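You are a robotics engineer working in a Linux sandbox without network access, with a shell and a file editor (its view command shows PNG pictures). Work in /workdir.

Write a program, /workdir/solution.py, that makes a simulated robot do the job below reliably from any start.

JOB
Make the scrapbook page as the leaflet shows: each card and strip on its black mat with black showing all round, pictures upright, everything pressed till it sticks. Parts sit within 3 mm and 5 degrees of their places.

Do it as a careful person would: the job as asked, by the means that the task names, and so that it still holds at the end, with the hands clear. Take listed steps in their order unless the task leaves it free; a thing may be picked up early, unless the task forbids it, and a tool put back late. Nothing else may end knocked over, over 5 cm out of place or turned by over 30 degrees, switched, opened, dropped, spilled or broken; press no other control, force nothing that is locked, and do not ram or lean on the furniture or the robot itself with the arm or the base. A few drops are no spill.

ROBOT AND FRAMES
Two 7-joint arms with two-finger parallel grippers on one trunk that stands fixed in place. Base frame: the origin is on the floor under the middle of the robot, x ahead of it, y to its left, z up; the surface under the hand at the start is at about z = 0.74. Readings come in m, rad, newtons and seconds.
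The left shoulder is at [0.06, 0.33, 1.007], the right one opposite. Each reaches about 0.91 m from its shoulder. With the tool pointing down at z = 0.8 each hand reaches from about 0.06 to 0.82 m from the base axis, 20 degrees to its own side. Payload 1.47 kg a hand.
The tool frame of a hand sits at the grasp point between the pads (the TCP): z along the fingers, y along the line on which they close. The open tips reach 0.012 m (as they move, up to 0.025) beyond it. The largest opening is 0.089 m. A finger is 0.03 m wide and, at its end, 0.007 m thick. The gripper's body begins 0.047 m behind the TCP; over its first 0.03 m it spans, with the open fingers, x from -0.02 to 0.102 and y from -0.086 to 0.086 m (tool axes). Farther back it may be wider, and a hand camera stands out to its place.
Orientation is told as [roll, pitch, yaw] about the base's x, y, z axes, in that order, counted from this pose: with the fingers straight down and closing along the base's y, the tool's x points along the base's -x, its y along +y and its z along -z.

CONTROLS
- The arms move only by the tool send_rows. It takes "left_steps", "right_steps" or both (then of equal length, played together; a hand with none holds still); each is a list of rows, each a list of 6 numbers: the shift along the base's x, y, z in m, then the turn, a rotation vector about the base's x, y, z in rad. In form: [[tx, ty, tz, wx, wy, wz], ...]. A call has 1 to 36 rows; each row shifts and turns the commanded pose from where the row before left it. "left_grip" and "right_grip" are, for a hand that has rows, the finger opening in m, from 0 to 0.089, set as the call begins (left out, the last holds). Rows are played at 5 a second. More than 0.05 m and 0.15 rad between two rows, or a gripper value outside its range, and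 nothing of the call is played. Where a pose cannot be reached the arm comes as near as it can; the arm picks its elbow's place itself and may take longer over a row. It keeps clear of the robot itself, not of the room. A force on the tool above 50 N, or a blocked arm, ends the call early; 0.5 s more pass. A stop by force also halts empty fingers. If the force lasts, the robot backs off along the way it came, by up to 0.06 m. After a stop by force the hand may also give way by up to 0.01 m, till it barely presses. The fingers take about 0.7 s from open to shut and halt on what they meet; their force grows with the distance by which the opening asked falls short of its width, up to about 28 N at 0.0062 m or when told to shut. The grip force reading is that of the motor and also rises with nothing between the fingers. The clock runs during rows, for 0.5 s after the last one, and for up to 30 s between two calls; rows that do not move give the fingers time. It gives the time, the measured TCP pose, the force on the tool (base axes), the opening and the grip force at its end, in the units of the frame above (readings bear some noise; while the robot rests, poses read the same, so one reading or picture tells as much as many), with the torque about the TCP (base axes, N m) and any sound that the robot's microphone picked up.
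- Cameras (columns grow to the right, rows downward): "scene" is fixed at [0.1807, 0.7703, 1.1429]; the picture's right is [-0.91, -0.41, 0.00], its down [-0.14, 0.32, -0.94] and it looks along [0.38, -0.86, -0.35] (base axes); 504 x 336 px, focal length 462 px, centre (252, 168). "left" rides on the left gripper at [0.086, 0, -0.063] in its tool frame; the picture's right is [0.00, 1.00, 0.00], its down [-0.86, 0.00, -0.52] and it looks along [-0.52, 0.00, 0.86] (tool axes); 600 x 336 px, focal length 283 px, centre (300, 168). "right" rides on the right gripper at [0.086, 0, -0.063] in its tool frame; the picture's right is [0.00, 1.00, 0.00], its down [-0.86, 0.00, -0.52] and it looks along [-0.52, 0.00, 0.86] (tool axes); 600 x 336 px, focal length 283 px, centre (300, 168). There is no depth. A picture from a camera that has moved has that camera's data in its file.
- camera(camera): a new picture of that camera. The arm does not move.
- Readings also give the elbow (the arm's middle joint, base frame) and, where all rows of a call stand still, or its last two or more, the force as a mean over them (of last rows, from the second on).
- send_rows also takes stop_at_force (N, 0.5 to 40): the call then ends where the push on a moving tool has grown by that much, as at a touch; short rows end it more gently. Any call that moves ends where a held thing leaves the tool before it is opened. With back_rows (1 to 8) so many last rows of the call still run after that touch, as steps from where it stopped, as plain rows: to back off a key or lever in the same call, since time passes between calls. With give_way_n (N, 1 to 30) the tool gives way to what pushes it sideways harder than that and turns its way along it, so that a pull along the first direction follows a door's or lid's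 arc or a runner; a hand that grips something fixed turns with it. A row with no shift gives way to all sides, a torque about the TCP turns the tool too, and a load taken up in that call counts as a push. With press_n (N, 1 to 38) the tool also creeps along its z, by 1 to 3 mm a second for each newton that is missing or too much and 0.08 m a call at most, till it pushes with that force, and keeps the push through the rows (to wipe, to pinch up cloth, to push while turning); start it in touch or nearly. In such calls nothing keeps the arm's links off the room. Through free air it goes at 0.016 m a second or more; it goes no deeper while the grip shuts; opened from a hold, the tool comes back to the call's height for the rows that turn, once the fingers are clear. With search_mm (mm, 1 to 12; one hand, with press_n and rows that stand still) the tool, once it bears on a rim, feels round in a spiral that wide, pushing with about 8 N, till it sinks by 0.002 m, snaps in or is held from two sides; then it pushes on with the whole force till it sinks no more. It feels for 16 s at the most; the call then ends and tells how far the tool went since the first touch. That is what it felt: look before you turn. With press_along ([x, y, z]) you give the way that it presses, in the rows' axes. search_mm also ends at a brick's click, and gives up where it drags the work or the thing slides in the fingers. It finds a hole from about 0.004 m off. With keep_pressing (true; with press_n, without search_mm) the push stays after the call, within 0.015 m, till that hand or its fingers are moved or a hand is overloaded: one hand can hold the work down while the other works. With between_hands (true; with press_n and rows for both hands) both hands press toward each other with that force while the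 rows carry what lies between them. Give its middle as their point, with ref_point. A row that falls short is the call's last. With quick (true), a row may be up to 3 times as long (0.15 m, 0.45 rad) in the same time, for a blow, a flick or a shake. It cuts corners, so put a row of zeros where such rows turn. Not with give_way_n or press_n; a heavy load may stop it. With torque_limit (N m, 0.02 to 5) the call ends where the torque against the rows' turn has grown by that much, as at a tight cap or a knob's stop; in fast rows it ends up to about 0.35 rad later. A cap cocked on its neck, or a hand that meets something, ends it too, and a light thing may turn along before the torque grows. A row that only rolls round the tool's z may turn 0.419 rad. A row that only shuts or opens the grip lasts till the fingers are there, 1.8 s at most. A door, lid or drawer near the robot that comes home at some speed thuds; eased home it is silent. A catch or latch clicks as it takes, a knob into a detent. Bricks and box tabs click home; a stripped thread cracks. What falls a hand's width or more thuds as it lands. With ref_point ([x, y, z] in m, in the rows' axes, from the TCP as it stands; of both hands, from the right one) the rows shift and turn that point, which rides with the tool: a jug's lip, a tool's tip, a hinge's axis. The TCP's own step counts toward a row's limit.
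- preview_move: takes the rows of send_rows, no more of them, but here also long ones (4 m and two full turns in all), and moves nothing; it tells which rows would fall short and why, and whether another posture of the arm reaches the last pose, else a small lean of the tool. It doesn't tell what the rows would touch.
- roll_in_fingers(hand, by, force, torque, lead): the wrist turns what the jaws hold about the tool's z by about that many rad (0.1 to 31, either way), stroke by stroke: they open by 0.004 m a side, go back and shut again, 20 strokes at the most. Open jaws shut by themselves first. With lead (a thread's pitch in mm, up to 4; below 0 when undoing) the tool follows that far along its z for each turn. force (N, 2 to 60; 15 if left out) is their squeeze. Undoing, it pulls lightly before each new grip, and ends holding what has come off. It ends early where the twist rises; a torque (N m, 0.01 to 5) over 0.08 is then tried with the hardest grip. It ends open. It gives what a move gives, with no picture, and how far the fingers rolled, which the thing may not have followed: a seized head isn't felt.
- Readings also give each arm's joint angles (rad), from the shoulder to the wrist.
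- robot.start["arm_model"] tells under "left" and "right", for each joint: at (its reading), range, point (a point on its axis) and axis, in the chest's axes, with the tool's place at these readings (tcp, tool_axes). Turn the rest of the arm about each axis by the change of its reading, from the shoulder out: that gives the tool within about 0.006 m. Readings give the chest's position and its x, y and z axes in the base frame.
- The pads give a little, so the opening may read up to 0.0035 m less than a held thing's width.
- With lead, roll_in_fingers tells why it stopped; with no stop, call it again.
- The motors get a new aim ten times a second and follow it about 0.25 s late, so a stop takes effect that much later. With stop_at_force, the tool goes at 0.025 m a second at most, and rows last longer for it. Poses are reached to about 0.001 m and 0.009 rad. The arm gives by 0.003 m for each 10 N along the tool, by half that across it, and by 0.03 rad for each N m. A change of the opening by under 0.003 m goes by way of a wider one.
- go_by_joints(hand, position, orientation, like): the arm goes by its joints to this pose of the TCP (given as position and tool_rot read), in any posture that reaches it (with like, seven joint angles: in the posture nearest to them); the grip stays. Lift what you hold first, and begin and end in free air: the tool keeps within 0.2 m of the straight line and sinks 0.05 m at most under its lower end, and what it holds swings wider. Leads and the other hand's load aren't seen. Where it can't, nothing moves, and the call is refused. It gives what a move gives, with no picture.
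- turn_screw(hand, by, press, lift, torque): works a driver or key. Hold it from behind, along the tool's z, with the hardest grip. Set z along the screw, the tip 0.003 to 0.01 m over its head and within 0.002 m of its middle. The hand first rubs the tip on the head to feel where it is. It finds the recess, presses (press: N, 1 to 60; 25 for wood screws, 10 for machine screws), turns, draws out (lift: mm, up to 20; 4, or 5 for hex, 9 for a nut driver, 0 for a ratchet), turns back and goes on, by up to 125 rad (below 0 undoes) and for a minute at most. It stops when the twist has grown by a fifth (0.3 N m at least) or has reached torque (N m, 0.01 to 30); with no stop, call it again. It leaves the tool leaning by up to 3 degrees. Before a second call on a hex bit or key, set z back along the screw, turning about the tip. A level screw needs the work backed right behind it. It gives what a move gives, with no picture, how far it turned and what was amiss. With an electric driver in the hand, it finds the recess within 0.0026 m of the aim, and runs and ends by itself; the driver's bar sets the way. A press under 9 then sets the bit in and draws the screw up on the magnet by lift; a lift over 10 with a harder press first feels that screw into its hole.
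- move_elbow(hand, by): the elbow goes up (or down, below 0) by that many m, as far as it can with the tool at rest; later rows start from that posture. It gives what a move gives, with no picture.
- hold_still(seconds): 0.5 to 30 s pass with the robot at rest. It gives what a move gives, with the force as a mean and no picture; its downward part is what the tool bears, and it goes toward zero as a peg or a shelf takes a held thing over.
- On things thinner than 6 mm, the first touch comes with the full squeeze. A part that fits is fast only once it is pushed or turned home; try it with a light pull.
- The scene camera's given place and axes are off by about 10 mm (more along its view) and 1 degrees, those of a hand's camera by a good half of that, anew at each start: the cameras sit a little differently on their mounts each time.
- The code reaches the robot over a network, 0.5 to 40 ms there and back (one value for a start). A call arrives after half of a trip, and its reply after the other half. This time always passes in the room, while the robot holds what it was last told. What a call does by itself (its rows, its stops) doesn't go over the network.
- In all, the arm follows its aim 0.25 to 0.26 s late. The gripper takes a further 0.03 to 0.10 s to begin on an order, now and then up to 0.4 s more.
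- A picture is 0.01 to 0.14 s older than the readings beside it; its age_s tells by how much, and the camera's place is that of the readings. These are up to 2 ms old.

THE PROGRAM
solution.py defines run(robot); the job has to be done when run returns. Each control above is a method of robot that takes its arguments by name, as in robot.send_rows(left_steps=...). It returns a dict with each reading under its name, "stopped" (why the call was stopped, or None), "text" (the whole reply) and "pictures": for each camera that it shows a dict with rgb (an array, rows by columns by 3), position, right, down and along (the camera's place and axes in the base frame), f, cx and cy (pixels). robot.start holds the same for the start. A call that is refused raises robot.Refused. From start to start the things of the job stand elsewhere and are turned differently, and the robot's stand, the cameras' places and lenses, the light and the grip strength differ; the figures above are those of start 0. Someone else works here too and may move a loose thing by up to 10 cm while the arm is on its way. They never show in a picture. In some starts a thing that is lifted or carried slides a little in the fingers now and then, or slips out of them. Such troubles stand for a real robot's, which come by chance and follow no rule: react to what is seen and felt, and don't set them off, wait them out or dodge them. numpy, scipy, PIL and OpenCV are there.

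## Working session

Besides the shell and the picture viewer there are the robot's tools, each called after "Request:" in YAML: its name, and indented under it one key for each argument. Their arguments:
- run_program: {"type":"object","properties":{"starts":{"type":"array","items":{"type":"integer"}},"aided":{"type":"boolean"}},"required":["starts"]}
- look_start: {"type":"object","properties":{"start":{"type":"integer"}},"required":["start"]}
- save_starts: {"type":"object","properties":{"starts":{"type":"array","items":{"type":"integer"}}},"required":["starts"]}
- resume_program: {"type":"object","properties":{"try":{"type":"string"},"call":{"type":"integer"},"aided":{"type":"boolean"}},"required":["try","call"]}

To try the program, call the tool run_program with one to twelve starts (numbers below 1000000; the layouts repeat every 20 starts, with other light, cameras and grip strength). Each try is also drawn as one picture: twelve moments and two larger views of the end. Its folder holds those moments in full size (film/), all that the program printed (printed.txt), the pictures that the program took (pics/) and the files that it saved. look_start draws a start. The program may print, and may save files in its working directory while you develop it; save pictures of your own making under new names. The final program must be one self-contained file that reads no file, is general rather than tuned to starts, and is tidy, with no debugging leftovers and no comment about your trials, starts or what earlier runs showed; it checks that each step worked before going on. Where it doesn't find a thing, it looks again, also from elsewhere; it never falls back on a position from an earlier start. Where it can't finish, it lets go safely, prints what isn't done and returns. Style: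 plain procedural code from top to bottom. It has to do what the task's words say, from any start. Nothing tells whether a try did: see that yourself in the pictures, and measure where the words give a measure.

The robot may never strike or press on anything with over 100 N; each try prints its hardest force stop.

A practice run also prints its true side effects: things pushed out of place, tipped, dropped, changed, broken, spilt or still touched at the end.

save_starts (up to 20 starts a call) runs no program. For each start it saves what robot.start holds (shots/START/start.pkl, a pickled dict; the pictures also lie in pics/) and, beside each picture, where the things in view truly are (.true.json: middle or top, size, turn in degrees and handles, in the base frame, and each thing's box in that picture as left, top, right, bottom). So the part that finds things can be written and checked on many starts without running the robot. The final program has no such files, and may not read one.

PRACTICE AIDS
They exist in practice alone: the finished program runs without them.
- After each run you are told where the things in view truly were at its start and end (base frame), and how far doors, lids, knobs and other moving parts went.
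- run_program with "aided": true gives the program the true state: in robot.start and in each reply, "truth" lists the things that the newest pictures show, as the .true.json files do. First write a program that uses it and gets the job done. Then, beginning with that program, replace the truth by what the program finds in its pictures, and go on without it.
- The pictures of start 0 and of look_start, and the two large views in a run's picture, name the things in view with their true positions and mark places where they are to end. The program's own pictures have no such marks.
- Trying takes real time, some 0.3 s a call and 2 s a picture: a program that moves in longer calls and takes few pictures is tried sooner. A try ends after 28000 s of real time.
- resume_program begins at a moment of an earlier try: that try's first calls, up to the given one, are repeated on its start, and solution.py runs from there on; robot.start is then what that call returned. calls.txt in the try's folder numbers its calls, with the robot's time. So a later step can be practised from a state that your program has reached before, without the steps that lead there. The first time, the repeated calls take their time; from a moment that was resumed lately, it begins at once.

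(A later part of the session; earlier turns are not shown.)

```bash
cd /workdir; cat src/a_head.py src/b_kit.py src/f_arms.py
```

```text
"""Make the scrapbook page of the leaflet.

The program finds the page, calibrates both hand cameras on it, and then takes the parts in the leaflet's order:
find, pick, measure over the place, set down, check, press, check again.

A pose is [x, y, z, roll, pitch, yaw] in the base frame.  On the page, u points to the top of the page and v to its
left.  A part's own axes are u and v as it lies on the finished page, with z = 0 at its underside.
"""
from itertools import product
from types import SimpleNamespace

import cv2
import numpy as np
from scipy import ndimage
from scipy.optimize import least_squares
from scipy.spatial.transform import Rotation

QUARTER = np.pi / 2


class GiveUp(Exception):
    """The job cannot be taken further."""


# ---------------------------------------------------------------- the robot (metres, newtons)

SIDE = {'left': 1, 'right': -1}
OTHER = {'left': 'right', 'right': 'left'}
SHOULDER = (0.06, 0.33, 1.007)
REACH = 0.725           # from the shoulder to the wrist
WRIST_OVER_TCP = 0.247
WIDEST = 0.089
CORNER_TILT = 0.5       # how far the hand leans to reach into a gap with the corners of its fingers
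FINGER_GAP = 0.003      # between each open finger and the part
FULL_BITE = 0.0065      # how far below a part's top edge the tips should grip
SQUEEZE = 0.008         # how much less than a part's width the fingers are told
TOUCH_SINK = 0.0003     # how far the tips give at a light touch
CARRY_CLEARANCE = 0.014
LOOK_HEIGHT = 0.12
PRESS_FORCE = 15
STILL = np.zeros(6)
UP = np.array([0, 0, 1.0, 0, 0, 0])
# How far a part's pose may differ from a guess, in each of its six numbers.
PLACED = (0.005, 0.005, 0.0007, 0.004, 0.004, 0.05)
LYING = (0.005, 0.005, 0.004, 0.004, 0.004, 0.05)
TILTED = (0.01, 0.01, 0.008, 0.2, 0.2, 0.1)
HELD = (0.005, 0.005, 0.001, 0.03, 0.03, 0.05)

# ---------------------------------------------------------------- the kit and the leaflet (metres)

PAGE_SIZE = 0.305
BOARD_SIZE = (0.33, 0.80)
PAGE_OVER_TABLE = 0.008
BOARD_UNDER_PAGE = 0.002
RISER_OVER_PAGE = 0.006
TABLE_Z = 0.74
# The white guide boxes printed on the page: u, v, width, length.
GUIDES = [(0.086, 0, 0.028, 0.209), (-0.070, 0, 0.040, 0.209)] + [(0.010, v, 0.056, 0.081) for v in (0.094, 0, -0.094)]
FENCE = np.array([(153, 153), (153, 126), (159, 126), (159, 159), (126, 159), (126, 153)]) / 1000
RESTING_PLACES = [(-0.070, 0), (-0.122, 0), (-0.132, 0.04), (-0.132, -0.04)]
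MAP_HALF = 600


def box(width, length):
    return np.array([[1, 1], [-1, 1], [-1, -1], [1, -1]]) * [width / 2, length / 2]


def ring(radii):
    angles = 2 * np.pi * np.arange(len(radii)) / len(radii)
    return np.c_[np.cos(angles), np.sin(angles)] * np.array(radii)[:, None]


HALF_PLANE = np.array([(1.8, -17), (2.6, -4.8), (19.3, 5.8), (19.3, 8.3), (2.3, 1.6), (1.9, 14.3), (8, 18.3),
                       (8, 20.3)])
AEROPLANE = np.vstack([(0, -20.5), HALF_PLANE, (0, 19), HALF_PLANE[::-1] * [-1, 1]]) / 1000

# Patches of a card that tell which it is and which way up (u, v, half sizes), and their colours on each card.
CARD_PROBES = [(0.016, 0, 0.005, 0.03), (-0.018, 0, 0.004, 0.03), (0.0145, -0.0305, 0.002, 0.002),
               (-0.0145, -0.0305, 0.002, 0.002)]
CARD_COLOURS = {'beach print': [-0.25, 0.21, 0.08, -0.19, -0.26, 0.23, -0.33, -0.04],
                'motto card': [-0.05, -0.06, -0.09, -0.07, 0.11, -0.24, 0.11, -0.24],
                'hills print': [-0.05, 0.06, -0.15, -0.55, -0.07, 0.08, -0.16, -0.27]}


def kit():
    """The parts in the leaflet's order."""
    def part(name, look, outline, place, period, base=0.0, thickness=0.004, first_turn=0.0):
        return SimpleNamespace(name=name, look=look, outline=outline, place=np.array(place), period=period, base=base,
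                               thickness=thickness, first_turn=first_turn, pose=None, misses=[],
                               seen=False, done=False, brushed=False)
    half, whole = np.pi, 2 * np.pi
    return [part('left mat', 'black', box(0.058, 0.083), (0.010, 0.094), half),
            part('middle mat', 'black', box(0.058, 0.083), (0.010, 0), half),
            part('right mat', 'black', box(0.058, 0.083), (0.010, -0.094), half),
            part('broad black strip', 'black', box(0.042, 0.211), (-0.070, 0), half, first_turn=QUARTER),
            part('thin black strip', 'black', box(0.030, 0.211), (0.086, 0), half, first_turn=QUARTER),
            part('beach print', 'card', box(0.051, 0.076), (0.010, 0.094), whole, 0.004),
            part('motto card', 'card', box(0.051, 0.076), (0.010, 0), whole, 0.004),
            part('hills print', 'card', box(0.051, 0.076), (0.010, -0.094), whole, 0.004),
            part('grey band', 'grey', box(0.035, 0.204), (-0.070, 0), half, 0.004, first_turn=QUARTER),
            part('orange strip', 'orange', box(0.023, 0.204), (0.086, 0), half, 0.004, first_turn=QUARTER),
            part('aeroplane', 'red', AEROPLANE, (0.127, -0.1146), whole, thickness=0.005),
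            part('compass', 'tan', ring([0.018] * 20), (-0.124, 0.110), QUARTER),
            part('star', 'gold', ring([0.020, 0.010] * 5), (-0.124, -0.110), whole / 5, thickness=0.005)]

# ---------------------------------------------------------------- moving the arms (poses in the page's frame)

def tool(job, hand):
    reading = np.r_[job.reading[hand + '_position'], job.reading[hand + '_tool_rot']]
    return relative(job.hands[hand].page, reading)


def behind(tips, opening):
    """The TCP's pose that puts the middle between the finger tips at this pose."""
    return compose(tips, level(0, 0, tip_depth(opening)))


def stretch(job, hand, pose):
    """For an arm reaching to a pose: its length to the wrist, its bearing and the angle of its last joint."""
    x, y, z, _, _, yaw = compose(job.hands[hand].page, compose(pose, UP * WRIST_OVER_TCP))
    ahead, aside = x - SHOULDER[0], SHOULDER[1] - SIDE[hand] * y
    bearing = np.arctan2(aside, ahead)
    return np.linalg.norm([ahead, aside, z - SHOULDER[2]]), bearing, wrap(SIDE[hand] * yaw + bearing - np.pi)


def parking(job, hand):
    """Where an idle hand waits: beyond the left end of the board, or over its right end, next to the wall."""
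    page = job.hands[hand].page
    return relative(page, level(0.28, 0.56 if hand == 'left' else page[1] - 0.41, 1.06, SIDE[hand] * QUARTER))


def reachable(job, hand, pose):
    """Whether the arm gets there, clear of the other hand, of the work and of the leaflet behind it."""
    length, _, wrist = stretch(job, hand, pose)
    body = to_world(pose, flat(box(0.122, 0.172) - [0.041, 0], 0.047))
    clear = (body[:, 2] > 0.025) & (body[:, 0] < 0.185 + 0.45 * body[:, 2])
    room = np.linalg.norm(pose[:2] - parking(job, OTHER[hand])[:2])
    return 0.15 < length < REACH and abs(wrist) < 2.95 and clear.all() and room > 0.2


def send(job, hand, rows, opening=None, **options):
    """Play rows given in the base frame; tells why they stopped early, if they did."""
    options[hand + '_steps'] = np.array(rows, float).tolist()
    if opening is not None:
        options[hand + '_grip'] = float(np.clip(opening, 0, WIDEST))
    job.reading = job.robot.send_rows(**options)
    return job.reading['stopped']


def glide(job, hand, goal, step=0.04, opening=None, **options):
    """Go straight to a pose, turning the way that the wrist allows.  False if the move was stopped."""
    start = tool(job, hand)
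    _, bearing, wrist = np.subtract(stretch(job, hand, goal), stretch(job, hand, start))
    start, goal = (compose(job.hands[hand].page, pose) for pose in (start, goal))
    change = np.r_[goal[:5] - start[:5], SIDE[hand] * (wrist - bearing)]
    count = int(max(np.linalg.norm(change[:3]) / step, np.linalg.norm(change[3:]) / 0.12)) + 1
    turns = Rotation.from_euler('xyz', start[3:] + np.outer(np.linspace(0, 1, count + 1), change[3:]))
    rows = np.c_[np.tile(change[:3] / count, (count, 1)), (turns[1:] * turns[:-1].inv()).as_rotvec()]
    return not any(send(job, hand, rows[first:first + 36], opening, **options) for first in range(0, count, 36))


def settle(job, hand, goal, lever):
    """Correct the small lag of the arm, for a thing that reaches `lever` from the tool.  False at a touch."""
    for _ in range(6):
        error = relative(goal, tool(job, hand))
        if np.linalg.norm(error[:2]) + lever * abs(error[5]) < 0.0006 and abs(error[2]) < 0.0007:
            break
        if not glide(job, hand, goal, 0.002, stop_at_force=3):
            return False
    return True


def rise(job, hand, height):
    """Lift the tool straight up, gently at first, until the TCP is this high over the page."""
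    missing = height - tool(job, hand)[2]
    if missing > 0.002:
        steps = np.diff(np.minimum(np.r_[0, 0.003, 0.008, np.arange(0.02, missing + 0.03, 0.03)], missing))
        send(job, hand, np.outer(steps, [0, 0, 1, 0, 0, 0]))


def joint_pose(model, joints):
    """The tool's place (from the chest) and axes at these joint angles."""
    place, axes = np.array(model['tcp']), np.array(model['tool_axes']).T
    for angle, at, axis, point in list(zip(joints, model['at'], model['axis'], model['point']))[::-1]:
        turn = Rotation.from_rotvec(np.array(axis) * (angle - at)).as_matrix()
        place, axes = point + turn @ (place - point), turn @ axes
    return place, axes


def travel(job, hand, goal):
    """Go high over the work to a level pose, with the elbow upright."""
    rise(job, hand, 0.11)
    _, bearing, wrist = stretch(job, hand, goal)
    pose = compose(job.hands[hand].page, goal)

    def misses(angles):
        place, axes = joint_pose(job.robot.start['arm_model'][hand], np.insert(angles, 2, 0))
        turn = Rotation.from_matrix(axes @ (axes_of(pose) * [-1, 1, -1]).T).as_rotvec()
        return np.r_[place + job.reading['chest position'] - pose[:3], 0.2 * turn]
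    posture = np.insert(least_squares(misses, [bearing, 0.3, 1.8, 0, 1, wrist]).x, 2, 0)
    try:
        job.reading = job.robot.go_by_joints(hand=hand, position=pose[:3].tolist(), orientation=pose[3:].tolist(),
                                             like=posture.tolist())
    except job.robot.Refused:
        pass
    if np.linalg.norm(tool(job, hand)[:3] - goal[:3]) > 0.005:
        glide(job, hand, goal)


def park(job, hand):
    if not job.hands[hand].parked:
        travel(job, hand, parking(job, hand))
        job.hands[hand].parked = True


def come_over(job, hand, goal, opening):
    """Bring an empty hand to a high pose, after the other has made room.  False if it does not get there."""
    park(job, OTHER[hand])
    job.hands[hand].parked = False
    travel(job, hand, goal)
    send(job, hand, [STILL] * 3, opening)
    return np.linalg.norm(tool(job, hand)[:3] - goal[:3]) < 0.01


def touch_down(job, hand, spot, slack):
    """Set the shut finger tips on a surface that is known within `slack`.  False if they meet nothing there."""
    goal = behind(spot, 0)
    if not glide(job, hand, goal + UP * slack, 0.005, stop_at_force=3):
        return False
    glide(job, hand, goal - UP * slack, 0.001, stop_at_force=2)
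    return bool(job.reading['stopped'])


def push(job, hand, spread=0):
    """Press with the tips from just over a surface, spread them there if asked, and lift them a little.

    Gives the TCP's height under the load, or infinity if nothing bore the push.
    """
    # A loaded arm gives outward, so the push slants toward the shoulder.
    length, bearing, _ = stretch(job, hand, tool(job, hand))
    slant = 0.7 - 0.58 * length
    way = [-np.sin(slant) * np.cos(bearing), np.sin(slant) * np.sin(bearing) * SIDE[hand], -np.cos(slant)]
    send(job, hand, [STILL] * 10, press_n=PRESS_FORCE * np.cos(slant), press_along=way)
    height = tool(job, hand)[2] if job.reading[hand + '_ft_force'][2] > 0.7 * PRESS_FORCE else np.inf
    if spread:
        send(job, hand, [STILL] * 5, spread)
    # A stop by force takes the load off without dragging the tips sideways.
    send(job, hand, [-0.001 * UP] * 5 + [0.004 * UP] * 3, stop_at_force=2, back_rows=3)
    return height
```

```bash
cd /workdir; cat src/c_geometry.py src/d_page.py
```

```text
# ---------------------------------------------------------------- geometry

def wrap(angle, period=2 * np.pi):
    return (angle + period / 2) % period - period / 2


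def axes_of(pose):
    return Rotation.from_euler('xyz', pose[3:]).as_matrix()


def to_world(pose, points):
    return points @ axes_of(pose).T + pose[:3]


def compose(outer, inner):
    """The pose in the base frame of what has the pose `inner` in the frame `outer`."""
    return np.r_[to_world(outer, inner[:3]), Rotation.from_matrix(axes_of(outer) @ axes_of(inner)).as_euler('xyz')]


def relative(outer, pose):
    """The same pose, told in the frame `outer`."""
    back = axes_of(outer).T
    return np.r_[back @ (pose[:3] - outer[:3]), Rotation.from_matrix(back @ axes_of(pose)).as_euler('xyz')]


def level(x, y, z, yaw=0.0):
    return np.array([x, y, z, 0, 0, yaw], float)


def over(pose, height):
    """The level pose at this height above or below a pose."""
    return level(pose[0], pose[1], height, pose[5])


def flat(points, z=0.0):
    """Points of a plane, given their height."""
    return np.concatenate([points, np.broadcast_to(z, points.shape[:-1])[..., None]], -1)


def pieces(outline, length):
    """Cut an anticlockwise outline into pieces: their middles, half vectors along them and outward normals."""
    middles, halves = [], []
    for a, b in zip(outline, np.roll(outline, -1, 0)):
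        count = max(1, round(np.linalg.norm(b - a) / length))
        middles += [a + (b - a) * (k + 0.5) / count for k in range(count)]
        halves += [(b - a) / count / 2] * count
    halves = np.array(halves)
    normals = halves[:, ::-1] * [1, -1] / np.linalg.norm(halves, axis=1, keepdims=True)
    return flat(np.array(middles)), flat(halves), flat(normals)


def grid(half_u, half_v, step):
    """Points of a level patch, laid out as a picture whose rows run along u and whose columns run along v."""
    u, v = (step * np.arange(-round(half / step), round(half / step) + 1) for half in (half_u, half_v))
    return flat(np.stack(np.meshgrid(u, v, indexing='ij'), -1))


# ---------------------------------------------------------------- cameras

def tip_depth(opening):
    """How far the finger tips reach beyond the TCP; they swing on links."""
    return np.sqrt(0.055 ** 2 - (opening / 2 - 0.009) ** 2) - 0.0296


def make_view(picture, mount):
    """A picture with its camera, corrected by the mount's error (shift, turn, lens), and the fingers masked out."""
    axes = Rotation.from_matrix(np.stack([picture['right'], picture['down'], picture['along']], 1)).as_matrix()
    view = SimpleNamespace(rgb=picture['rgb'], origin=picture['position'] + axes @ mount[:3],
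                           axes=axes @ Rotation.from_rotvec(mount[3:6]).as_matrix(),
                           focus=picture['f'] * (1 + mount[6]), centre=np.array([picture['cx'], picture['cy']]) - 0.5,
                           clear=np.ones(picture['rgb'].shape[:2], np.float32), maps={})
    opening = picture['opening']
    for side in (1, -1):
        corners = np.array([[x, side * (opening / 2 + y), z - tip_depth(opening)]
                            for z, thickness in ((-0.0005, 0.009), (0.055, 0.033))
                            for x in (-0.0165, 0.0165) for y in (-0.0005, thickness)])
        pixels = project(view, to_world(picture['tool'], corners))
        cv2.fillConvexPoly(view.clear, cv2.convexHull(np.int32(pixels.round())), 0)
    return view


def project(view, points):
    seen = (points - view.origin) @ view.axes
    return view.centre + view.focus * seen[..., :2] / np.maximum(seen[..., 2:], 1e-3)


def sample(view, image, points):
    """The image's values at points of the room, and whether each point is in clear view."""
    pixels = np.clip(project(view, points), -9, 9999).astype(np.float32).reshape(-1, points.shape[-2], 2)
    values = cv2.remap(image, pixels, None, cv2.INTER_LINEAR, borderMode=cv2.BORDER_REPLICATE)
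    clear = cv2.remap(view.clear, pixels, None, cv2.INTER_LINEAR) > 0.99
    return values.reshape(points.shape[:-1] + image.shape[2:]), clear.reshape(points.shape[:-1])


def colour_map(view, look):
    """A map that is high on things of this look."""
    if look not in view.maps:
        red, green, blue = np.moveaxis(view.rgb.astype(np.float32), -1, 0)
        if look == 'page':
            view.maps[look] = 100 * np.log((green + 12) / (red + 12))
        elif look == 'black':
            soft = cv2.GaussianBlur(view.rgb.astype(np.float32), (0, 0), 0.7)
            view.maps[look] = -soft.max(-1) - 80 * np.ptp(soft, axis=-1) / (soft.max(-1) + 10)
        elif look in ('card', 'grey', 'line'):
            view.maps[look] = np.minimum(np.minimum(red, green), blue)
        elif look == 'red':
            view.maps[look] = np.maximum(red - 1.5 * np.maximum(green, blue), 0)
        else:
            view.maps[look] = np.minimum(red, 1.4 * green) - 0.6 * blue
    return view.maps[look]


def peak_offset(before, at, after):
    return 0.5 * (before - after) / np.minimum(before - 2 * at + after, -1e-9)


def find_edges(view, look, pose, outline_pieces, reach, thickness=0.0):
    """Look across each piece of an outline for its edge (or line); a side face in view has two edges.

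    Gives the marks found (model points, their pixels, the pixel directions in which they count, their normals)
    and the normals of all pieces in view.
    """
    middles, halves, normals = outline_pieces
    eye = relative(pose, level(*view.origin))[:3]
    facing = ((eye - middles) * normals).sum(1) > 0
    step = 0.5 * np.median(np.linalg.norm(middles - eye, axis=1)) / view.focus
    across = step * np.arange(-int(reach / step) - 4, int(reach / step) + 5)
    along = np.linspace(-0.8, 0.8, 7)
    points = (middles[:, None, None] + along[:, None, None] * halves[:, None, None]
              + across[:, None] * normals[:, None, None])
    lower = facing * {'black': 1.0, 'red': 0.0, 'orange': 0.0}.get(look, 0.45)
    profiles, visible = 0, True
    for height, share in ((thickness, 1 - lower), (0, lower)):
        values, clear = sample(view, colour_map(view, look), to_world(pose, points + [0, 0, height]))
        profiles = profiles + share[:, None] * np.percentile(values, 70 if look == 'black' else 30, axis=1)
        visible = visible & clear.all((1, 2))
    if look == 'line':
        strength = -15 * ndimage.gaussian_filter1d(profiles, 2.5, order=2)[:, 3:-3]
    else:
        strength = -4.5 * ndimage.gaussian_filter1d(profiles, 1.8, order=1)[:, 3:-3]
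    inner = strength[:, 1:-1]
    peaks = (inner >= strength[:, :-2]) & (inner > strength[:, 2:]) & (inner > 6)
    rank = peaks * inner / (10 - profiles[:, 4:-4] if look == 'black' else 1)
    peaks &= rank >= (0.35 if look == 'black' else 1.0) * rank.max(1, keepdims=True)
    rows = np.flatnonzero(visible & peaks.any(1))
    first = peaks[rows].argmax(1) + 1
    offsets = across[first + 3] + step * peak_offset(*(strength[rows, first + k] for k in (-1, 0, 1)))
    models = middles[rows] + np.outer(lower[rows] < 1, [0, 0, thickness])
    found = models + offsets[:, None] * normals[rows]
    pixels = project(view, to_world(pose, found))
    tangents = project(view, to_world(pose, found + 0.1 * halves[rows])) - pixels
    directions = tangents[:, ::-1] * [1, -1] / np.linalg.norm(tangents, axis=1, keepdims=True)
    return np.c_[models, pixels, directions, normals[rows, :2]], normals[visible, :2]


def misfit(view, pose, marks):
    """How many pixels each mark lies from where the pose puts it."""
    return ((project(view, to_world(pose, marks[:, :3])) - marks[:, 3:5]) * marks[:, 5:7]).sum(1)


def robust_fit(residuals, start, expected, spread, scale):
    """Fit numbers to marks, passing over marks more than `scale` pixels out; each is known beforehand to `spread`."""
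    def costs(change):
        errors = residuals(expected + change * spread) / scale
        return np.r_[np.sign(errors) * np.sqrt(np.log1p(errors ** 2)), change]
    return expected + spread * least_squares(costs, (start - expected) / spread, xtol=1e-4, ftol=1e-4).x

# ---------------------------------------------------------------- seeing the page

MOSAIC_STEP = 0.0005
MOSAIC = grid(0.165, 0.165, MOSAIC_STEP)


def spot_page(views, z):
    """The page's rough pose: a teal square amid the pink board.  None if the views do not show it."""
    step = 0.006
    origin = level(0.5, 0, z)
    points = to_world(origin, grid(0.7, 0.85, step))
    evidence = 0
    for view in views:
        teal, clear = sample(view, cv2.blur(colour_map(view, 'page'), (5, 5)), points)
        kinds = np.dstack([teal > 10, teal < -40, np.abs(teal + 15) < 25])      # page, board, neither
        evidence = evidence + (clear[..., None] & kinds).astype(np.float32)
    evidence = np.minimum(evidence, 1)
    patch = grid(0.35, 0.45, step)
    best, pose = 0.2 * (PAGE_SIZE / step) ** 2, None
    for yaw in np.radians(np.arange(-30, 31, 2)):
        uv = np.abs(to_world(level(0, 0, 0, -yaw), patch)[..., :2])
        page, board = (uv < PAGE_SIZE / 2).all(-1), (uv < np.array(BOARD_SIZE) / 2).all(-1)
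        template = np.dstack([np.where(page, 1, -1), np.where(board & ~page, 1, -1), -0.3 * board]).astype(np.float32)
        scores = cv2.matchTemplate(evidence, template, cv2.TM_CCORR)
        if scores.max() > best:
            corner = np.unravel_index(scores.argmax(), scores.shape)
            best, pose = scores.max(), level(*points[corner[0] + len(patch) // 2, corner[1] + patch.shape[1] // 2], yaw)
    return pose


def page_marks(view, page, reach):
    """Marks on the page's border and, once the page is nearly in register, on its white guide boxes."""
    marks = [find_edges(view, 'page', page, pieces(box(PAGE_SIZE, PAGE_SIZE), 0.02), reach)[0]]
    if reach <= 0.005:
        for u, v, width, length in GUIDES:
            marks.append(find_edges(view, 'line', page, pieces(box(width, length) + [u, v], 0.02), reach)[0])
    return np.concatenate(marks)


def register_page(view, page, spread):
    """Bring a rough page pose into register with one view."""
    rough = page
    for reach in (0.018, 0.01, 0.005, 0.003):
        marks = page_marks(view, page, reach)
        page = robust_fit(lambda pose: misfit(view, pose, marks), page, rough, spread, reach * 300)
    return page


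def calibrate(pictures, page):
    """A hand camera's mounting error and the page's pose, whose height is known.  None unless all pictures agree."""
    spread = np.array([0.01] * 3 + [0.015] * 3 + [0.002] + [0.03, 0.03, 1e-5, 1e-5, 1e-5, 0.05])
    # The error is largest along the camera's view, so the search sets out from several places on that line.
    for depth in (0, -0.013, 0.013, -0.026, 0.026):
        guess = np.r_[0, 0, depth, np.zeros(4), page]
        views = [make_view(picture, guess[:7]) for picture in pictures]
        rough = [spot_page([view], page[2]) for view in views]
        poses = [register_page(view, page if pose is None else pose, np.full(6, 0.02))
                 for view, pose in zip(views, rough)]
        for scale in (2.0, 0.5, 0.3):
            marks = [page_marks(view, pose, 0.003) for view, pose in zip(views, poses)]

            def residuals(numbers):
                return np.concatenate([misfit(make_view(picture, numbers[:7]), numbers[7:], found)
                                       for picture, found in zip(pictures, marks)])
            guess = robust_fit(residuals, guess, np.r_[np.zeros(7), page], spread, scale)
            views, poses = [make_view(picture, guess[:7]) for picture in pictures], [guess[7:]] * len(pictures)
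        agreeing = [(np.abs(misfit(view, guess[7:], found)) < 1).sum() for view, found in zip(views, marks)]
        if min(agreeing) > 50 and np.mean(agreeing) > 80:
            return guess[:7], guess[7:]
    return None


def dots_of(view, page):
    """The page's dot pattern as this view shows it, laid out on the mosaic; not a number where it is hidden."""
    logs, clear = sample(view, np.log(view.rgb.astype(np.float32) + 20), to_world(page, MOSAIC))
    dots = cv2.GaussianBlur(logs, (0, 0), 1.2) - cv2.GaussianBlur(logs, (0, 0), 8)
    dots[~clear | (np.abs(MOSAIC).max(-1) > PAGE_SIZE / 2 + 0.008)] = np.nan
    return dots


def learn_mosaic(views, page):
    """The bare page's dot pattern, put together from several views."""
    layers = np.array([dots_of(view, register_page(view, page, np.array([0.001] * 3 + [0.003] * 3))) for view in views])
    return np.nansum(layers, 0) / np.maximum((~np.isnan(layers)).sum(0), 1).astype(np.float32)


def track_page(view, page, mosaic):
    """The page's exact pose in a close view, from tiles of its dot pattern.  None if too few tiles agree."""
    dots = dots_of(view, page)
    hidden, dots = np.isnan(dots[..., 0]), np.nan_to_num(dots)
    half, slack = 24, 11
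    marks = []
    for row, column in product(range(half + slack, len(mosaic) - half - slack, 12), repeat=2):
        tile, window = (np.s_[row - n:row + n + 1, column - n:column + n + 1] for n in (half, half + slack))
        if hidden[tile].any():
            continue
        scores = cv2.matchTemplate(mosaic[window], dots[tile], cv2.TM_CCOEFF_NORMED)
        a, b = np.unravel_index(scores.argmax(), scores.shape)
        if scores[a, b] > 0.75 and 0 < min(a, b) and max(a, b) < 2 * slack:
            peak = np.array([a + peak_offset(*scores[a - 1:a + 2, b]), b + peak_offset(*scores[a, b - 1:b + 2])])
            point = MOSAIC[row, column] + MOSAIC_STEP * flat(peak - slack)
            pixel = project(view, to_world(page, MOSAIC[row, column]))
            marks += [np.r_[point, pixel, 1, 0], np.r_[point, pixel, 0, 1]]
    if len(marks) < 20:
        return None
    marks, spread = np.array(marks), np.array([0.003, 0.003, 0.001, 1e-5, 1e-5, 0.01])
    for scale in (3.0, 0.5):
        page = robust_fit(lambda pose: misfit(view, pose, marks), page, page, spread, scale)
    # The dots repeat, so the page's border has to bear the pose out.
    border, visible = find_edges(view, 'page', page, pieces(box(PAGE_SIZE, PAGE_SIZE), 0.015), 0.003)
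    if len(visible) >= 8 and (np.abs(misfit(view, page, border)) < 3).sum() < 0.3 * len(visible):
        return None
    return page if (np.abs(misfit(view, page, marks)) < 1).mean() > 0.6 else None
```

```bash
cd /workdir; cat src/e_parts.py src/g_plan.py; cat dev.py
```

```text
# ---------------------------------------------------------------- seeing the parts

def outline_pieces(part):
    return pieces(part.outline, 0.009 if len(part.outline) == 4 else 0.006)


def spot_part(part, view, near, radius, turn):
    """The likeliest level poses of a part within this radius and turn of a pose, by its outline; the best first."""
    size = np.linalg.norm(part.outline, axis=1).max()
    step = 0.0016 if size > 0.03 else 0.0008
    half = int(size / step) + 2
    points = grid(radius + half * step, radius + half * step, step) + near[:3]
    values, clear = sample(view, colour_map(view, part.look), points + [0, 0, part.thickness])
    slopes = np.dstack([ndimage.gaussian_filter(values, 1.1, order) for order in ((1, 0), (0, 1))])
    clear = ndimage.binary_erosion(clear, iterations=2)
    slopes *= (clear / (np.linalg.norm(slopes, axis=-1) + 7))[..., None]
    middles, _, normals = pieces(part.outline, step)
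    normals /= np.sqrt(np.abs(normals).sum(0) + 1e-9)
    best = np.full((len(points) - 2 * half,) * 2, -1.0)
    yaws = np.zeros_like(best)
    turn = min(turn, part.period / 2) if part.look != 'card' else min(turn, QUARTER)
    for yaw in near[5] + np.linspace(-turn, turn, 1 if part.look == 'tan' else 2 * int(turn * size / step / 1.5) + 3):
        spin = level(0, 0, 0, yaw)
        cells = tuple(np.int32((to_world(spin, middles)[:, :2] / step).round()).T + half)
        template = np.zeros((2 * half + 1, 2 * half + 1, 2), np.float32)
        template[cells] = -to_world(spin, normals)[:, :2]
        scores = cv2.matchTemplate(slopes, template, cv2.TM_CCORR) / np.linalg.norm(template, axis=-1).sum()
        yaws[scores > best] = yaw
        best = np.maximum(best, scores)
    peaks = np.argwhere((best == ndimage.maximum_filter(best, 9)) & (best > 0.2))
    peaks = peaks[np.argsort(-best[tuple(peaks.T)])][:6]
    return [level(*points[row + half, column + half], yaws[row, column]) for row, column in peaks]


def fit_part(part, views, pose, spread, reaches=(0.004, 0.002, 0.0012)):
    """Fit a part's outline to its edges, which blur may swell by part of a pixel.

    Gives the pose, and the share of the outline that bears it out, on each of its two axes.
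    """
    outline = outline_pieces(part)
    rough = numbers = np.r_[pose, 0]
    spread = np.r_[spread, 0.3 if len(part.outline) == 4 else 1]
    for reach in reaches:
        found = [find_edges(view, part.look, numbers[:6], outline, reach, part.thickness) for view in views]

        def residuals(numbers):
            errors = [misfit(view, numbers[:6], marks) for view, (marks, _) in zip(views, found)]
            return np.concatenate(errors) + numbers[6]
        numbers = robust_fit(residuals, numbers, rough, spread, reach * 400)
    marks, visible = (np.concatenate(column) for column in zip(*found))
    borne_out = np.abs(marks[np.abs(residuals(numbers)) < 1.2, 7:]).sum(0)
    due = np.maximum(np.abs(visible).sum(0), 0.25 * len(views) * np.abs(outline[2][:, :2]).sum(0))
    return numbers[:6], borne_out / due


def card_colours(view, pose):
    """Red and blue against green (as logarithms) at the probes of a card."""
    patches = [to_world(pose, grid(half_u, half_v, 0.001) + [u, v, 0.004]) for u, v, half_u, half_v in CARD_PROBES]
    means = [sample(view, view.rgb.astype(np.float32), patch)[0].mean((0, 1)) for patch in patches]
    logs = np.log(np.array(means) + 10)
    return (logs[:, ::2] - logs[:, 1:2]).ravel()


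def hues(colours):
    """A card's colours as a unit vector, which glare and colour cast change little."""
    pairs = np.reshape(colours, (-1, 2))
    pairs = pairs - 0.5 * pairs.mean(0)
    return pairs.ravel() / (np.linalg.norm(pairs) + 1e-9)


def recognise(part, view, pose, expected):
    """Check the face inside a fitted outline.  Gives the pose with the print's direction, or None for another thing.

    A card that is `expected` in about this pose passes unless it plainly is another, for glare can hide its print.
    """
    if part.look == 'card':
        poses = [pose, compose(pose, level(0, 0, 0, np.pi))]
        likeness, name, which = max((hues(card_colours(view, poses[which])) @ hues(colours), name, which)
                                    for which in (0, 1) for name, colours in CARD_COLOURS.items())
        if expected:
            return pose if (name, which) == (part.name, 0) or likeness < 0.88 else None
        return poses[which] if name == part.name and likeness > 0.75 else None
    if part.look == 'tan':
        angles = np.linspace(0, 2 * np.pi, 120, endpoint=False)
        points = flat(ring([1] * 120) * np.linspace(0.013, 0.0165, 6)[:, None, None], part.thickness)
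        ink = -sample(view, np.log(view.rgb[..., 0].astype(np.float32) + 10), to_world(pose, points))[0].mean(0)
        turns = np.radians(np.arange(-45, 45, 0.25))
        arrows = sum(np.cos(order * (angles - turns[:, None] - np.pi / 4)) for order in (4, 8, 12)) @ ink / len(ink)
        return compose(pose, level(0, 0, 0, turns[arrows.argmax()])) if arrows.max() > 0.06 else None
    middles, _, normals = outline_pieces(part)
    points = middles - (0.001 if part.look == 'red' else 0.0025) * normals + [0, 0, part.thickness]
    colours, clear = sample(view, view.rgb.astype(np.float32), to_world(pose, points))
    if not clear.any():
        return None
    red, green, blue = colour = np.median(colours[clear], 0)
    fits = {'black': np.percentile(colours[clear, 0] - colours[clear, 1], 80) < 12 and colour.max() < 60,
            'grey': colour.min() > max(50, 0.72 * colour.max()),
            'orange': red > 1.5 * blue, 'red': red > 1.4 * green, 'gold': red > blue}
    return pose if fits[part.look] else None


def apart(view, part, parts):
    """The view in which to look for a part: a black one shows no edge on other black ones, so those are masked."""
    clear = view.clear.copy()
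    for other in parts:
        if other is not part and other.seen and other.look == part.look == 'black':
            rim = np.vstack([flat(other.outline), outline_pieces(other)[0]])
            points = to_world(other.pose, rim + [0, 0, other.thickness])
            points = points[(points - view.origin) @ view.axes[:, 2] > 0.01]
            if len(points):
                cv2.fillConvexPoly(clear, cv2.convexHull(np.int32(project(view, points).round())), 0)
    return SimpleNamespace(**dict(vars(view), clear=clear))


def locate(part, views, near, radius, turn, spreads, enough=0.7):
    """A part's pose within this radius and turn of a pose, or None.  Each of `spreads` allows more than the last."""
    best = None
    roughs = [near] + spot_part(part, views[0], near, radius, turn)
    for spread in spreads:
        reaches = (0.008, 0.005, 0.003, 0.002, 0.0012) if spread[3] > 0.1 else (0.003, 0.002, 0.0012)
        for rough in roughs:
            pose, shares = fit_part(part, views, rough, np.array(spread), reaches)
            share = shares.min()
            pose = recognise(part, views[-1], pose, turn < QUARTER) if share > enough else None
            if pose is not None:
                best = compose(pose, level(0, 0, 0, part.period * round((near[5] - pose[5]) / part.period)))
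                enough = share + 0.05
                if share > 0.85:
                    return best
    return best

# ---------------------------------------------------------------- choosing a grip

def riser_under(part):
    """The top of the block on which a part waits at the start."""
    size = np.ptp(part.outline, axis=0) * ([0.45, 0.7] if len(part.outline) == 4 else 0.42)
    return to_world(over(part.pose, RISER_OVER_PAGE), flat(box(*size)))


def height_map(job, without):
    """The heights of the board, the page, its corner fences, the risers and the parts, in millimetre cells."""
    heights = np.full((2 * MAP_HALF,) * 2, -PAGE_OVER_TABLE, np.float32)
    tops = [flat(box(*BOARD_SIZE), -BOARD_UNDER_PAGE), flat(box(PAGE_SIZE, PAGE_SIZE))]
    tops += [flat(FENCE * corner, RISER_OVER_PAGE) for corner in box(2, 2)] + job.risers
    tops += [to_world(part.pose, flat(part.outline, part.thickness)) for part in job.parts
             if part is not without and part.seen]
    for top in sorted(tops, key=lambda top: top[:, 2].max()):
        cv2.fillPoly(heights, [np.int32(top[:, 1::-1] * 1000 + MAP_HALF + 0.5)], float(top[:, 2].max()))
    return heights


def height_at(heights, points):
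    cells = np.clip(np.int32(points[..., :2] * 1000 + MAP_HALF + 0.5), 0, len(heights) - 1)
    return heights[cells[..., 0], cells[..., 1]]


def finger_soles(tips, width):
    """Points of the soles and front edges of the finger tips, as they open and shut on a part of this width."""
    aside = width / 2 + np.linspace(0.001, FINGER_GAP + 0.008, 6)
    profile = [(x, 0) for x in np.linspace(-0.016, 0.016, 17)] + [(0.016, z) for z in (0.004, 0.008, 0.012)]
    return to_world(tips, np.array([(x, y, z) for x, z in profile for y in np.r_[aside, -aside]]))


def headroom(heights, tips, width):
    """How high the finger tips are over what lies where they open and shut."""
    soles = finger_soles(tips, width)
    return (soles[..., 2] - height_at(heights, soles)).min()


def holds(part):
    """Ways to hold a part: upright or leaning with it, by the whole tips or by their corners.

    Each has the pose between the finger tips in the part's frame, the width there, and how awkward it is.
    """
    size = np.ptp(part.outline, axis=0)
    # Shifts along the gripped edges and their awkwardness.  A strip is held so that the camera sees one end.
    shifts = {0: 0}
    if size.max() > 0.1:
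        shifts = {-0.035: 0, -0.06: 2, 0: 4, 0.04: 5, -0.09: 7}
    elif len(part.outline) == 4:
        shifts = {0: 0, -0.016: 2, 0.016: 2, -0.026: 4, 0.026: 4}
    step = {'tan': np.pi / 6, 'gold': np.pi / 5}.get(part.look, QUARTER)
    for turn in QUARTER + np.arange(0, 2 * np.pi - 0.01, step):
        along, across = to_world(level(0, 0, 0, -turn), flat(part.outline))[:, :2].T
        width, middle = np.ptp(across), (across.max() + across.min()) / 2
        if width > WIDEST - 2 * FINGER_GAP + 1e-4:
            continue
        touching = along[np.abs(across - middle) > width / 2 - 0.0005]
        for shift, leans, cornered in product(shifts, (1, 0.5, 0), (False, True)):
            pose = compose(level(0, 0, 0, turn), level((touching.max() + touching.min()) / 2 + shift, middle, 0))
            yield SimpleNamespace(pose=pose, width=width, leans=leans, cornered=cornered,
                                  awkward=shifts[shift] + 100 * (width - size.min()) + 7 * cornered)


def grip_at(part, pose, hold, heights):
    """Where the tips go for a hold, the way out from there, and how far below the part's top edge they are."""
    frame = compose(pose, hold.pose)
    edges = to_world(frame, np.array([[0, side * hold.width / 2, part.thickness] for side in (1, -1)]))
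    frame[3:5] *= hold.leans
    out = np.r_[axes_of(frame)[:, 2], 0, 0, 0]
    # A small part is flicked aside when it is let go from tips that reach below it.
    bite = FULL_BITE if len(part.outline) == 4 else part.thickness
    frame = frame + out * (((edges - frame[:3]) @ out[:3]).min() - bite)
    if hold.cornered:
        frame = compose(compose(frame, np.array([0.002, 0, 0, 0, CORNER_TILT, 0])), level(-0.015, 0, 0))
    blocked = max(0, -headroom(heights, frame, hold.width))
    tips = frame + out * blocked
    grounded = finger_soles(tips, hold.width)[:, 2].min() < 0.001
    return SimpleNamespace(tips=tips, out=out, bite=bite - blocked, blocked=blocked, grounded=grounded)


def plan_move(job, part, start, goal, heights):
    """The best way for one hand to take a part from one pose to another, or None."""
    best = None
    for number, hold in enumerate(holds(part)):
        if hold.leans and np.abs(start[3:5]).max() < 0.04:
            continue
        grip = grip_at(part, start, hold, heights)
        release = compose(goal, relative(start, grip.tips))
        drop = max(0, -headroom(heights, release, hold.width))
        poses = [behind(tips, hold.width) for tips in (grip.tips, release)] + [over(grip.tips, LOOK_HEIGHT)]
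        for hand in SIDE:
            if grip.bite < 0.001 or not all(reachable(job, hand, pose) for pose in poses):
                continue
            lengths, _, wrists = np.transpose([stretch(job, hand, pose) for pose in poses])
            cost = (hold.awkward + 1000 * (2 * drop + 2 * grip.blocked + 4 * max(0, 0.0035 - grip.bite))
                    + 10 * lengths.max() + 0.3 * np.abs(wrists).max() + 0.5 * np.ptp(wrists)
                    + 4 * part.misses.count(number))
            if best is None or cost < best.cost:
                best = SimpleNamespace(cost=cost, hand=hand, hold=hold, width=hold.width, number=number, goal=goal,
                                       tips=grip.tips)
    return best


def plan_carry(job, part, goal):
    """A plan straight to the goal or, failing a good one, to a bare spot of the page from which there is one."""
    heights = height_map(job, part)
    best = plan_move(job, part, part.pose, goal, heights)
    if best is not None and best.cost < 22:
        return best
    face = flat(part.outline * np.linspace(0, 1.1, 12)[:, None, None])
    for (u, v), yaw in product(RESTING_PLACES, QUARTER * np.arange(4)):
        rest = level(u, v, 0, yaw)
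        if height_at(heights, to_world(rest, face)).max() > 0:
            continue
        first = plan_move(job, part, part.pose, rest, heights)
        second = first and plan_move(job, part, rest, goal, heights)
        if second:
            first.cost += second.cost - 8
            best = first if best is None or first.cost < best.cost else best
    return best

# ---- development hooks
import sys as _sys, pickle as _pickle, traceback as _tb, time as _time
_G = globals(); _LOG = []; _J = [None]; _TR = [None]
np.set_printoptions(precision=1, suppress=True, linewidth=200)
def _mm(p): return np.r_[p[:3] * 1000, np.degrees(p[3:])]
def _say(*a): print('%4.0f' % _J[0].reading['t'], *a)
def _wrap(name, after, before=None):
    f = _G[name]
    def g(*a, **k):
        if before: before(*a, **k)
        r = f(*a, **k); after(r, *a, **k); return r
    _G[name] = g
def _truth(part, near):
    if not _TR[0]: return None
    pg = [t for t in _TR[0] if 'album' in t['name']]
    key = 'small black mat' if part.name.endswith(' mat') else part.name.split()[0]
    c = [t for t in _TR[0] if key in t['name']]
    if not pg or not c: return None
    P = level(*pg[0]['centre'][:2], .748, np.radians(pg[0]['yaw']) + QUARTER)
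    ps = [(relative(P, level(*t['centre'][:2], t['centre'][2] - part.thickness / 2, np.radians(t['yaw']) + QUARTER)), t['tilt']) for t in c]
    p, tilt = min(ps, key=lambda p: np.linalg.norm(p[0][:2] - near[:2]))
    if part.name == 'star': p[:3] = to_world(p, np.array([-.0019, 0, 0]))
    return '%s%s' % (_mm(p)[[0, 1, 2, 5]], ' tilt %s' % tilt if tilt else '')
def photo(job, hand, picture=None):
    _J[0] = job; new = picture is None
    if new:
        job.reading = job.robot.hold_still(seconds=0.6); r = job.robot.camera(camera=hand); picture = r['pictures'][hand]; _TR[0] = r.get('truth')
    p = dict(picture, tool=np.r_[job.reading[hand + '_position'], job.reading[hand + '_tool_rot']], opening=job.reading[hand + '_width'])
    if new:
        arm = job.hands[hand]
        _LOG.append((_sys._getframe(1).f_code.co_name if _sys._getframe(1).f_code.co_name != 'look' else _sys._getframe(3).f_code.co_name, hand,
                     {k: v for k, v in p.items() if k != 'rgb'}, arm.mount, arm.page, _TR[0], job.reading['t']))
        _pickle.dump(_LOG, open('log2.pkl', 'wb'))
    return p
def _sent(r, job, hand, rows, opening=None, **k):
    if r and 'as was asked' not in r: _say('   STOP', r[:60], _mm(tool(job, hand)))
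    if 'sound' in job.reading['text']: _say('   SOUND', [l for l in job.reading['text'].split('\n') if 'sound' in l])
    if k.get('press_n', 0) > 3: _say('   pressing', job.reading[hand + '_ft_force'])
_wrap('send', _sent)
_wrap('look', lambda r, job, hand, track=False, **k: r is None and _say('   PAGE NOT TRACKED #%d' % (len(_LOG) - 1)))
_wrap('locate', lambda r, part, views, near, *a, **k: _say('  #%d' % (len(_LOG) - 1), _LOG[-1][0], part.name, None if r is None else _mm(r), '|', _truth(part, near if r is None else r) or '') if r is not None or _LOG[-1][0] != 'search' else None)
_wrap('plan_carry', lambda r, job, part, goal: _say(' plan', part.name, r and '%s %d%s%s cost %.1f tips %s %s' % (r.hand, r.number, ' LEAN%s' % r.hold.leans if r.hold.leans else '', ' CORNER' * r.hold.cornered, r.cost, _mm(r.tips), 'RELAY %s' % _mm(r.goal) if r.goal is not goal else '')))
_wrap('pick', lambda r, job, part, plan: _say(' picked' if r is not None else ' PICK FAILED', job.reading[plan.hand + '_width'], job.reading[plan.hand + '_finger_force'], None if r is None else _mm(r)))
_wrap('lay', lambda r, job, part, plan, held: _say(' laid' if r else ' LOST', _mm(part.pose)[[0, 1, 5]], 'tip z %.1f' % ((tool(job, plan.hand)[2] - tip_depth(plan.width)) * 1e3), job.reading[plan.hand + '_ft_force']))
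_wrap('check', lambda r, job, part, *a: _say(' check', part.name, part.seen, 'off %.1f' % (misplacement(job, part) * 1e3)))
_wrap('learn_page', lambda r, job, hand: _say('learn', hand, r, job.hands[hand].mount * 1e3, _mm(job.hands[hand].page)))
_wrap('refind_page', lambda r, job, hand: _say(' refind', r, _mm(job.hands[hand].page)))
_wrap('mount_part', lambda r, job, part, allowed: _say('== done', part.name, _mm(relative(level(*part.place, part.base), part.pose)) if part.pose is not None else ''))
def _settled(r, job, hand, goal, lever):
    _say('   settle', r, job.robot_calls if hasattr(job, 'robot_calls') else '', _mm(relative(goal, tool(job, hand)))[[0, 1, 2, 5]])
_wrap('settle', _settled)
_wrap('touch_down', lambda r, job, hand, spot, slack: _say('   touch', r, '%.1f' % ((tool(job, hand)[2] - behind(spot, 0)[2]) * 1e3)))
_wrap('travel', lambda r, job, hand, goal: np.linalg.norm(tool(job, hand)[:3] - goal[:3]) > .004 and _say('   TRAVEL SHORT', _mm(goal), _mm(tool(job, hand))))
_run = run
def run(robot):
    out = _sys.stdout; _sys.stdout = open('out.txt', 'w', buffering=1)
    try: _run(robot)
    except Exception: _tb.print_exc(file=_sys.stdout); _tb.print_exc(file=out)
    _sys.stdout = out; print(open('out.txt').read().strip().split('\n')[-1])
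_wrap('push', lambda r, job, hand, spread=0: _say('   pushed %.1f' % ((r - tip_depth(0)) * 1e3), spread, 'then %.1f' % ((tool(job, hand)[2] - tip_depth(0)) * 1e3)))
_fp = fit_part; _SH = [None]
def fit_part(*a, **k):
    r = _fp(*a, **k); _SH[0] = r[1]; return r
_wrap('stays_down', lambda r, job, part, hand: _say('   stays' if r else '   CLINGS', '#%d' % (len(_LOG) - 1), part.name, '%.2f %.2f' % tuple(_SH[0]), '|', _truth(part, part.pose)))
```

```bash
cd /workdir; ls runs | tail -8; for d in runs/057_*; do echo $d; grep RES $d/out.txt | cut -c1-150; done; diff src/f_arms.py src_v2/f_arms.py; diff src/h_job.py src_v2/h_job.py; cat sq.py
```

```text
054_start55
055_start41
055_start52
055_start55
056_start41
056_start52
057_start41
057_start52
runs/057_start41
 215 RES EVENT 0 True [ 127.  -114.    12.5    0. ] tilt 7
 227 RES   rub True [ 127.  -113.    -0.5   -1. ]
 230 RES drift 0 4 [-0.4  0.4 -1.2]
 320 RES drift 0 10 [ 2.6 -2.2  0.2]
 413 RES drift 0 10 [ 1.3 -1.6 -1.1]
 413 RES remount
 563 RES drift 0 10 [ 3.6 -2.7  0.4]
 563 RES remount
 709 RES drift 1 10 [-0. -0. -0.]
 796 RES drift 1 10 [0.  0.2 0. ]
 883 RES drift 1 10 [-0.   0.1 -0.1]
 902 RES EVENT 1 True [ 125.  -111.     7.5  -11. ] tilt 38
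 912 RES   rub False [ 123.  -115.     0.5  -12. ]
 923 RES   rub True [ 123.  -115.     0.5  -12. ]
 927 RES drift 1 2 [ -5.3  -0.5 -12.1]
 927 RES remount
1064 RES drift 0 10 [ 2.3 -1.5 -3.3]
1064 RES remount
1215 RES drift 0 10 [ 2.4 -1.9 -1. ]
1215 RES remount
1374 RES drift 0 10 [ 2.7 -1.7 -2. ]
1374 RES remount
1529 RES drift 0 10 [ 0.  -0.  -0.1]
1616 RES drift 1 10 [-0.   0.2  0.1]
1701 RES drift 1 10 [0.  0.1 0. ]
1787 RES drift 1 10 [0.  0.1 0. ]
1874 RES drift 1 10 [-0.1  0.  -0.1]
1918 RES EVENT 0 True [ 133.  -116.    11.5    0. ] tilt 1
1930 RES   rub True [ 132.  -116.     0.5    1. ]
1933 RES drift 0 5 [ 3.1 -2.2  0.2]
1933 RES remount
2086 RES drift 0 10 [ 1.2 -1.  -2.6]
2179 RES drift 0 10 [ 0.   0.2 -0. ]
2269 RES drift 0 10 [ 1.8  0.6 -2.6]
2269 RES remount
2394 RES EVENT 1 True [ 128.  -115.    13.5    0. ] tilt 2
2404 RES   rub True [ 127.  -114.     0.5   -1. ]
2408 RES drift 1 8 [ 0.1  0.6 -1.4]
2482 RES EVENT 1 True [ 128.  -113.    13.5    0. ] tilt 6
2493 RES   rub True [ 129.  -113.    -0.5    0. ]
2496 RES drift 1 9 [1.6 1.2 0.7]
2583 RES drift 1 10 [0.  0.2 0. ]
2668 RES drift 1 10 [0.  0.1 0. ]
2668 RES [109, 109] [2, 3]
runs/057_start52
 284 RES drift 0 10 [4.2 0.6 0. ]
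 284 RES remount
 403 RES EVENT 0 False [ 134.  -117.    -0.5   -3. ]
 414 RES   rub False [ 134.  -117.    -0.5   -3. ]
 426 RES   rub False [ 134.  -117.    -0.5   -3. ]
 437 RES   rub False [ 134.  -117.    -0.5   -3. ]
 440 RES drift 0 7 [ 5.9 -2.5 -3.1]
 440 RES remount
 564 RES EVENT 0 False [ 131.  -117.    -0.5    1. ]
 575 RES   rub True [ 132.  -117.    -0.5    1. ]
 578 RES drift 0 7 [ 3.5 -2.5  0.3]
 578 RES remount
 734 RES drift 0 10 [ 1.9 -2.  -0.3]
 760 RES EVENT 1 True [ 130.  -116.    11.5   -1. ] tilt 9
 771 RES   rub False [ 131.  -116.     8.5   -1. ] tilt 13
 782 RES   rub True [ 123.  -115.    -0.5   -1. ]
 785 RES drift 1 3 [-5.   2.2 -0.4]
 870 RES drift 1 10 [ 0.  -0.1 -0. ]
 955 RES drift 1 10 [-0.1 -0.  -0. ]
 955 RES remount
1029 RES EVENT 1 True [ 129.  -114.    12.5    0. ] tilt 8
1039 RES   rub True [ 128.  -114.    -0.5    0. ]
1042 RES drift 1 3 [0.6 0.3 0. ]
1097 RES EVENT 0 True [ 128.  -114.    12.5    2. ] tilt 7
1108 RES   rub True [ 127.  -113.    -0.5    2. ]
1112 RES drift 0 6 [-1.1  0.9  1.5]
1202 RES drift 0 10 [ 5.3 -2.1  0.3]
1202 RES remount
1316 RES EVENT 0 False [ 133.  -117.    -0.5    0. ]
1328 RES   rub False [ 133.  -118.    -0.5    0. ]
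1339 RES   rub False [ 133.  -118.    -0.5    0. ]
1350 RES   rub False [ 133.  -118.    -0.5    0. ]
1354 RES drift 0 7 [ 5.2 -3.2 -0.1]
1354 RES remount
1470 RES EVENT 0 True [ 127.  -115.     0.5    1. ]
1479 RES   rub False [ 132.  -119.    -0.5    1. ]
1490 RES   rub False [ 132.  -119.    -0.5    1. ]
1502 RES   rub False [ 132.  -119.    -0.5    1. ]
1506 RES drift 0 6 [ 5.  -3.9 -0.3]
1506 RES remount
1607 RES EVENT 1 True [ 129.  -114.    12.5    1. ] tilt 9
1617 RES   rub True [ 130.  -113.    -0.5    2. ]
1620 RES drift 1 5 [1.6 1.5 1.6]
1662 RES EVENT 1 True [ 128.  -113.    10.5   -1. ] tilt 22
1672 RES   rub False [ 129.  -113.    -0.5   -9. ]
1683 RES   rub True [ 129.  -113.    -0.5   -9. ]
1686 RES drift 1 5 [ -0.6   0.2 -10.4]
1686 RES remount
1834 RES drift 1 10 [0. 0. 0.]
1834 RES remount
1974 RES [63, 46] [5, 4]
131,134c131
<     """Press with the tips from just over a surface, spread them there if asked, and lift them a little.
< 
<     Gives the TCP's height under the load, or infinity if nothing bore the push.
<     """
---
>     """Press with the tips where they touch, and then spread them if asked.  False if nothing bore the push."""
139,140c136,137
<     send(job, hand, [STILL] * 10, press_n=PRESS_FORCE * np.cos(slant), press_along=way)
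<     height = tool(job, hand)[2] if job.reading[hand + '_ft_force'][2] > 0.7 * PRESS_FORCE else np.inf
---
>     send(job, hand, [STILL] * 12, press_n=PRESS_FORCE * np.cos(slant), press_along=way)
>     borne = job.reading[hand + '_ft_force'][2] > 0.7 * PRESS_FORCE
144,145c141,142
<     send(job, hand, [-0.001 * UP] * 5 + [0.004 * UP] * 3, stop_at_force=2, back_rows=3)
<     return height
---
>     send(job, hand, [-0.001 * UP] * 5, stop_at_force=2)
>     return borne
277c277
<                      for v in ([0, far, -far] if long else [0])]
---
>                      for v in ([0, far, -far, 0] if long else [0])]
288,289c288
<     goal = behind(spot, 0)
<     glide(job, hand, goal + UP * 0.012, opening=0)
---
>     glide(job, hand, behind(spot, 0) + UP * 0.02, opening=0)
291,299c290,293
<     glide(job, hand, goal + UP * 0.003, 0.004, stop_at_force=3)
<     height = push(job, hand, spread)
<     rise(job, hand, goal[2] + 0.012)
<     return abs(height - goal[2]) < 0.0025
< 
< 
< def stays_down(job, part, hand):
<     """Whether a part still lies under the finger tips that have pressed it."""
<     return fit_part(part, [look(job, hand)], part.pose, np.array(PLACED))[1].max() > 0.55
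---
>     touching = touch_down(job, hand, spot, 0.004) and abs(tool(job, hand)[2] - behind(spot, 0)[2]) < 0.0025
>     pressed = (touching or spread > 0) and push(job, hand, spread)
>     rise(job, hand, spot[2] + 0.045)
>     return pressed
305,310c299,303
<     before, pressed = part.pose, True
<     for spot in spots:
<         pressed = press_spot(job, hand, spot)
<         for spread in (0.012, 0.024, 0.012):
<             if stays_down(job, part, hand):
<                 break
---
>     before = part.pose
>     pressed = all(press_spot(job, hand, spot) for spot in spots)
>     check(job, part, hand, stance)
>     for spread in (0.012, 0.024):
>         if not part.seen:
312c305,306
<             press_spot(job, hand, spot, spread)
---
>             press_spot(job, hand, spots[-1], spread)
>             check(job, part, hand, stance)
314,317d307
<         if not pressed:
<             break
<     rise(job, hand, 0.06)
<     check(job, part, hand, stance)
"""only the parts with something to tell, and the true end errors against the page"""
import sys,subprocess,re,glob,pickle,numpy as np
from final import kit
for r in sys.argv[1:]:
  for d in sorted(glob.glob(f'/workdir/runs/{r}*')):
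    out=subprocess.run(['python3','sd.py',d.split('/')[-1]+'/../'+d.split('/')[-1]+'/.'[:0]],capture_output=True,text=True).stdout if 0 else None
out=subprocess.run(['python3','sd.py']+sys.argv[1:],capture_output=True,text=True).stdout
for l in out.split('\n'):
    if not re.search(r': plan \d\.\d \d\.\d$',l): print(l)
```

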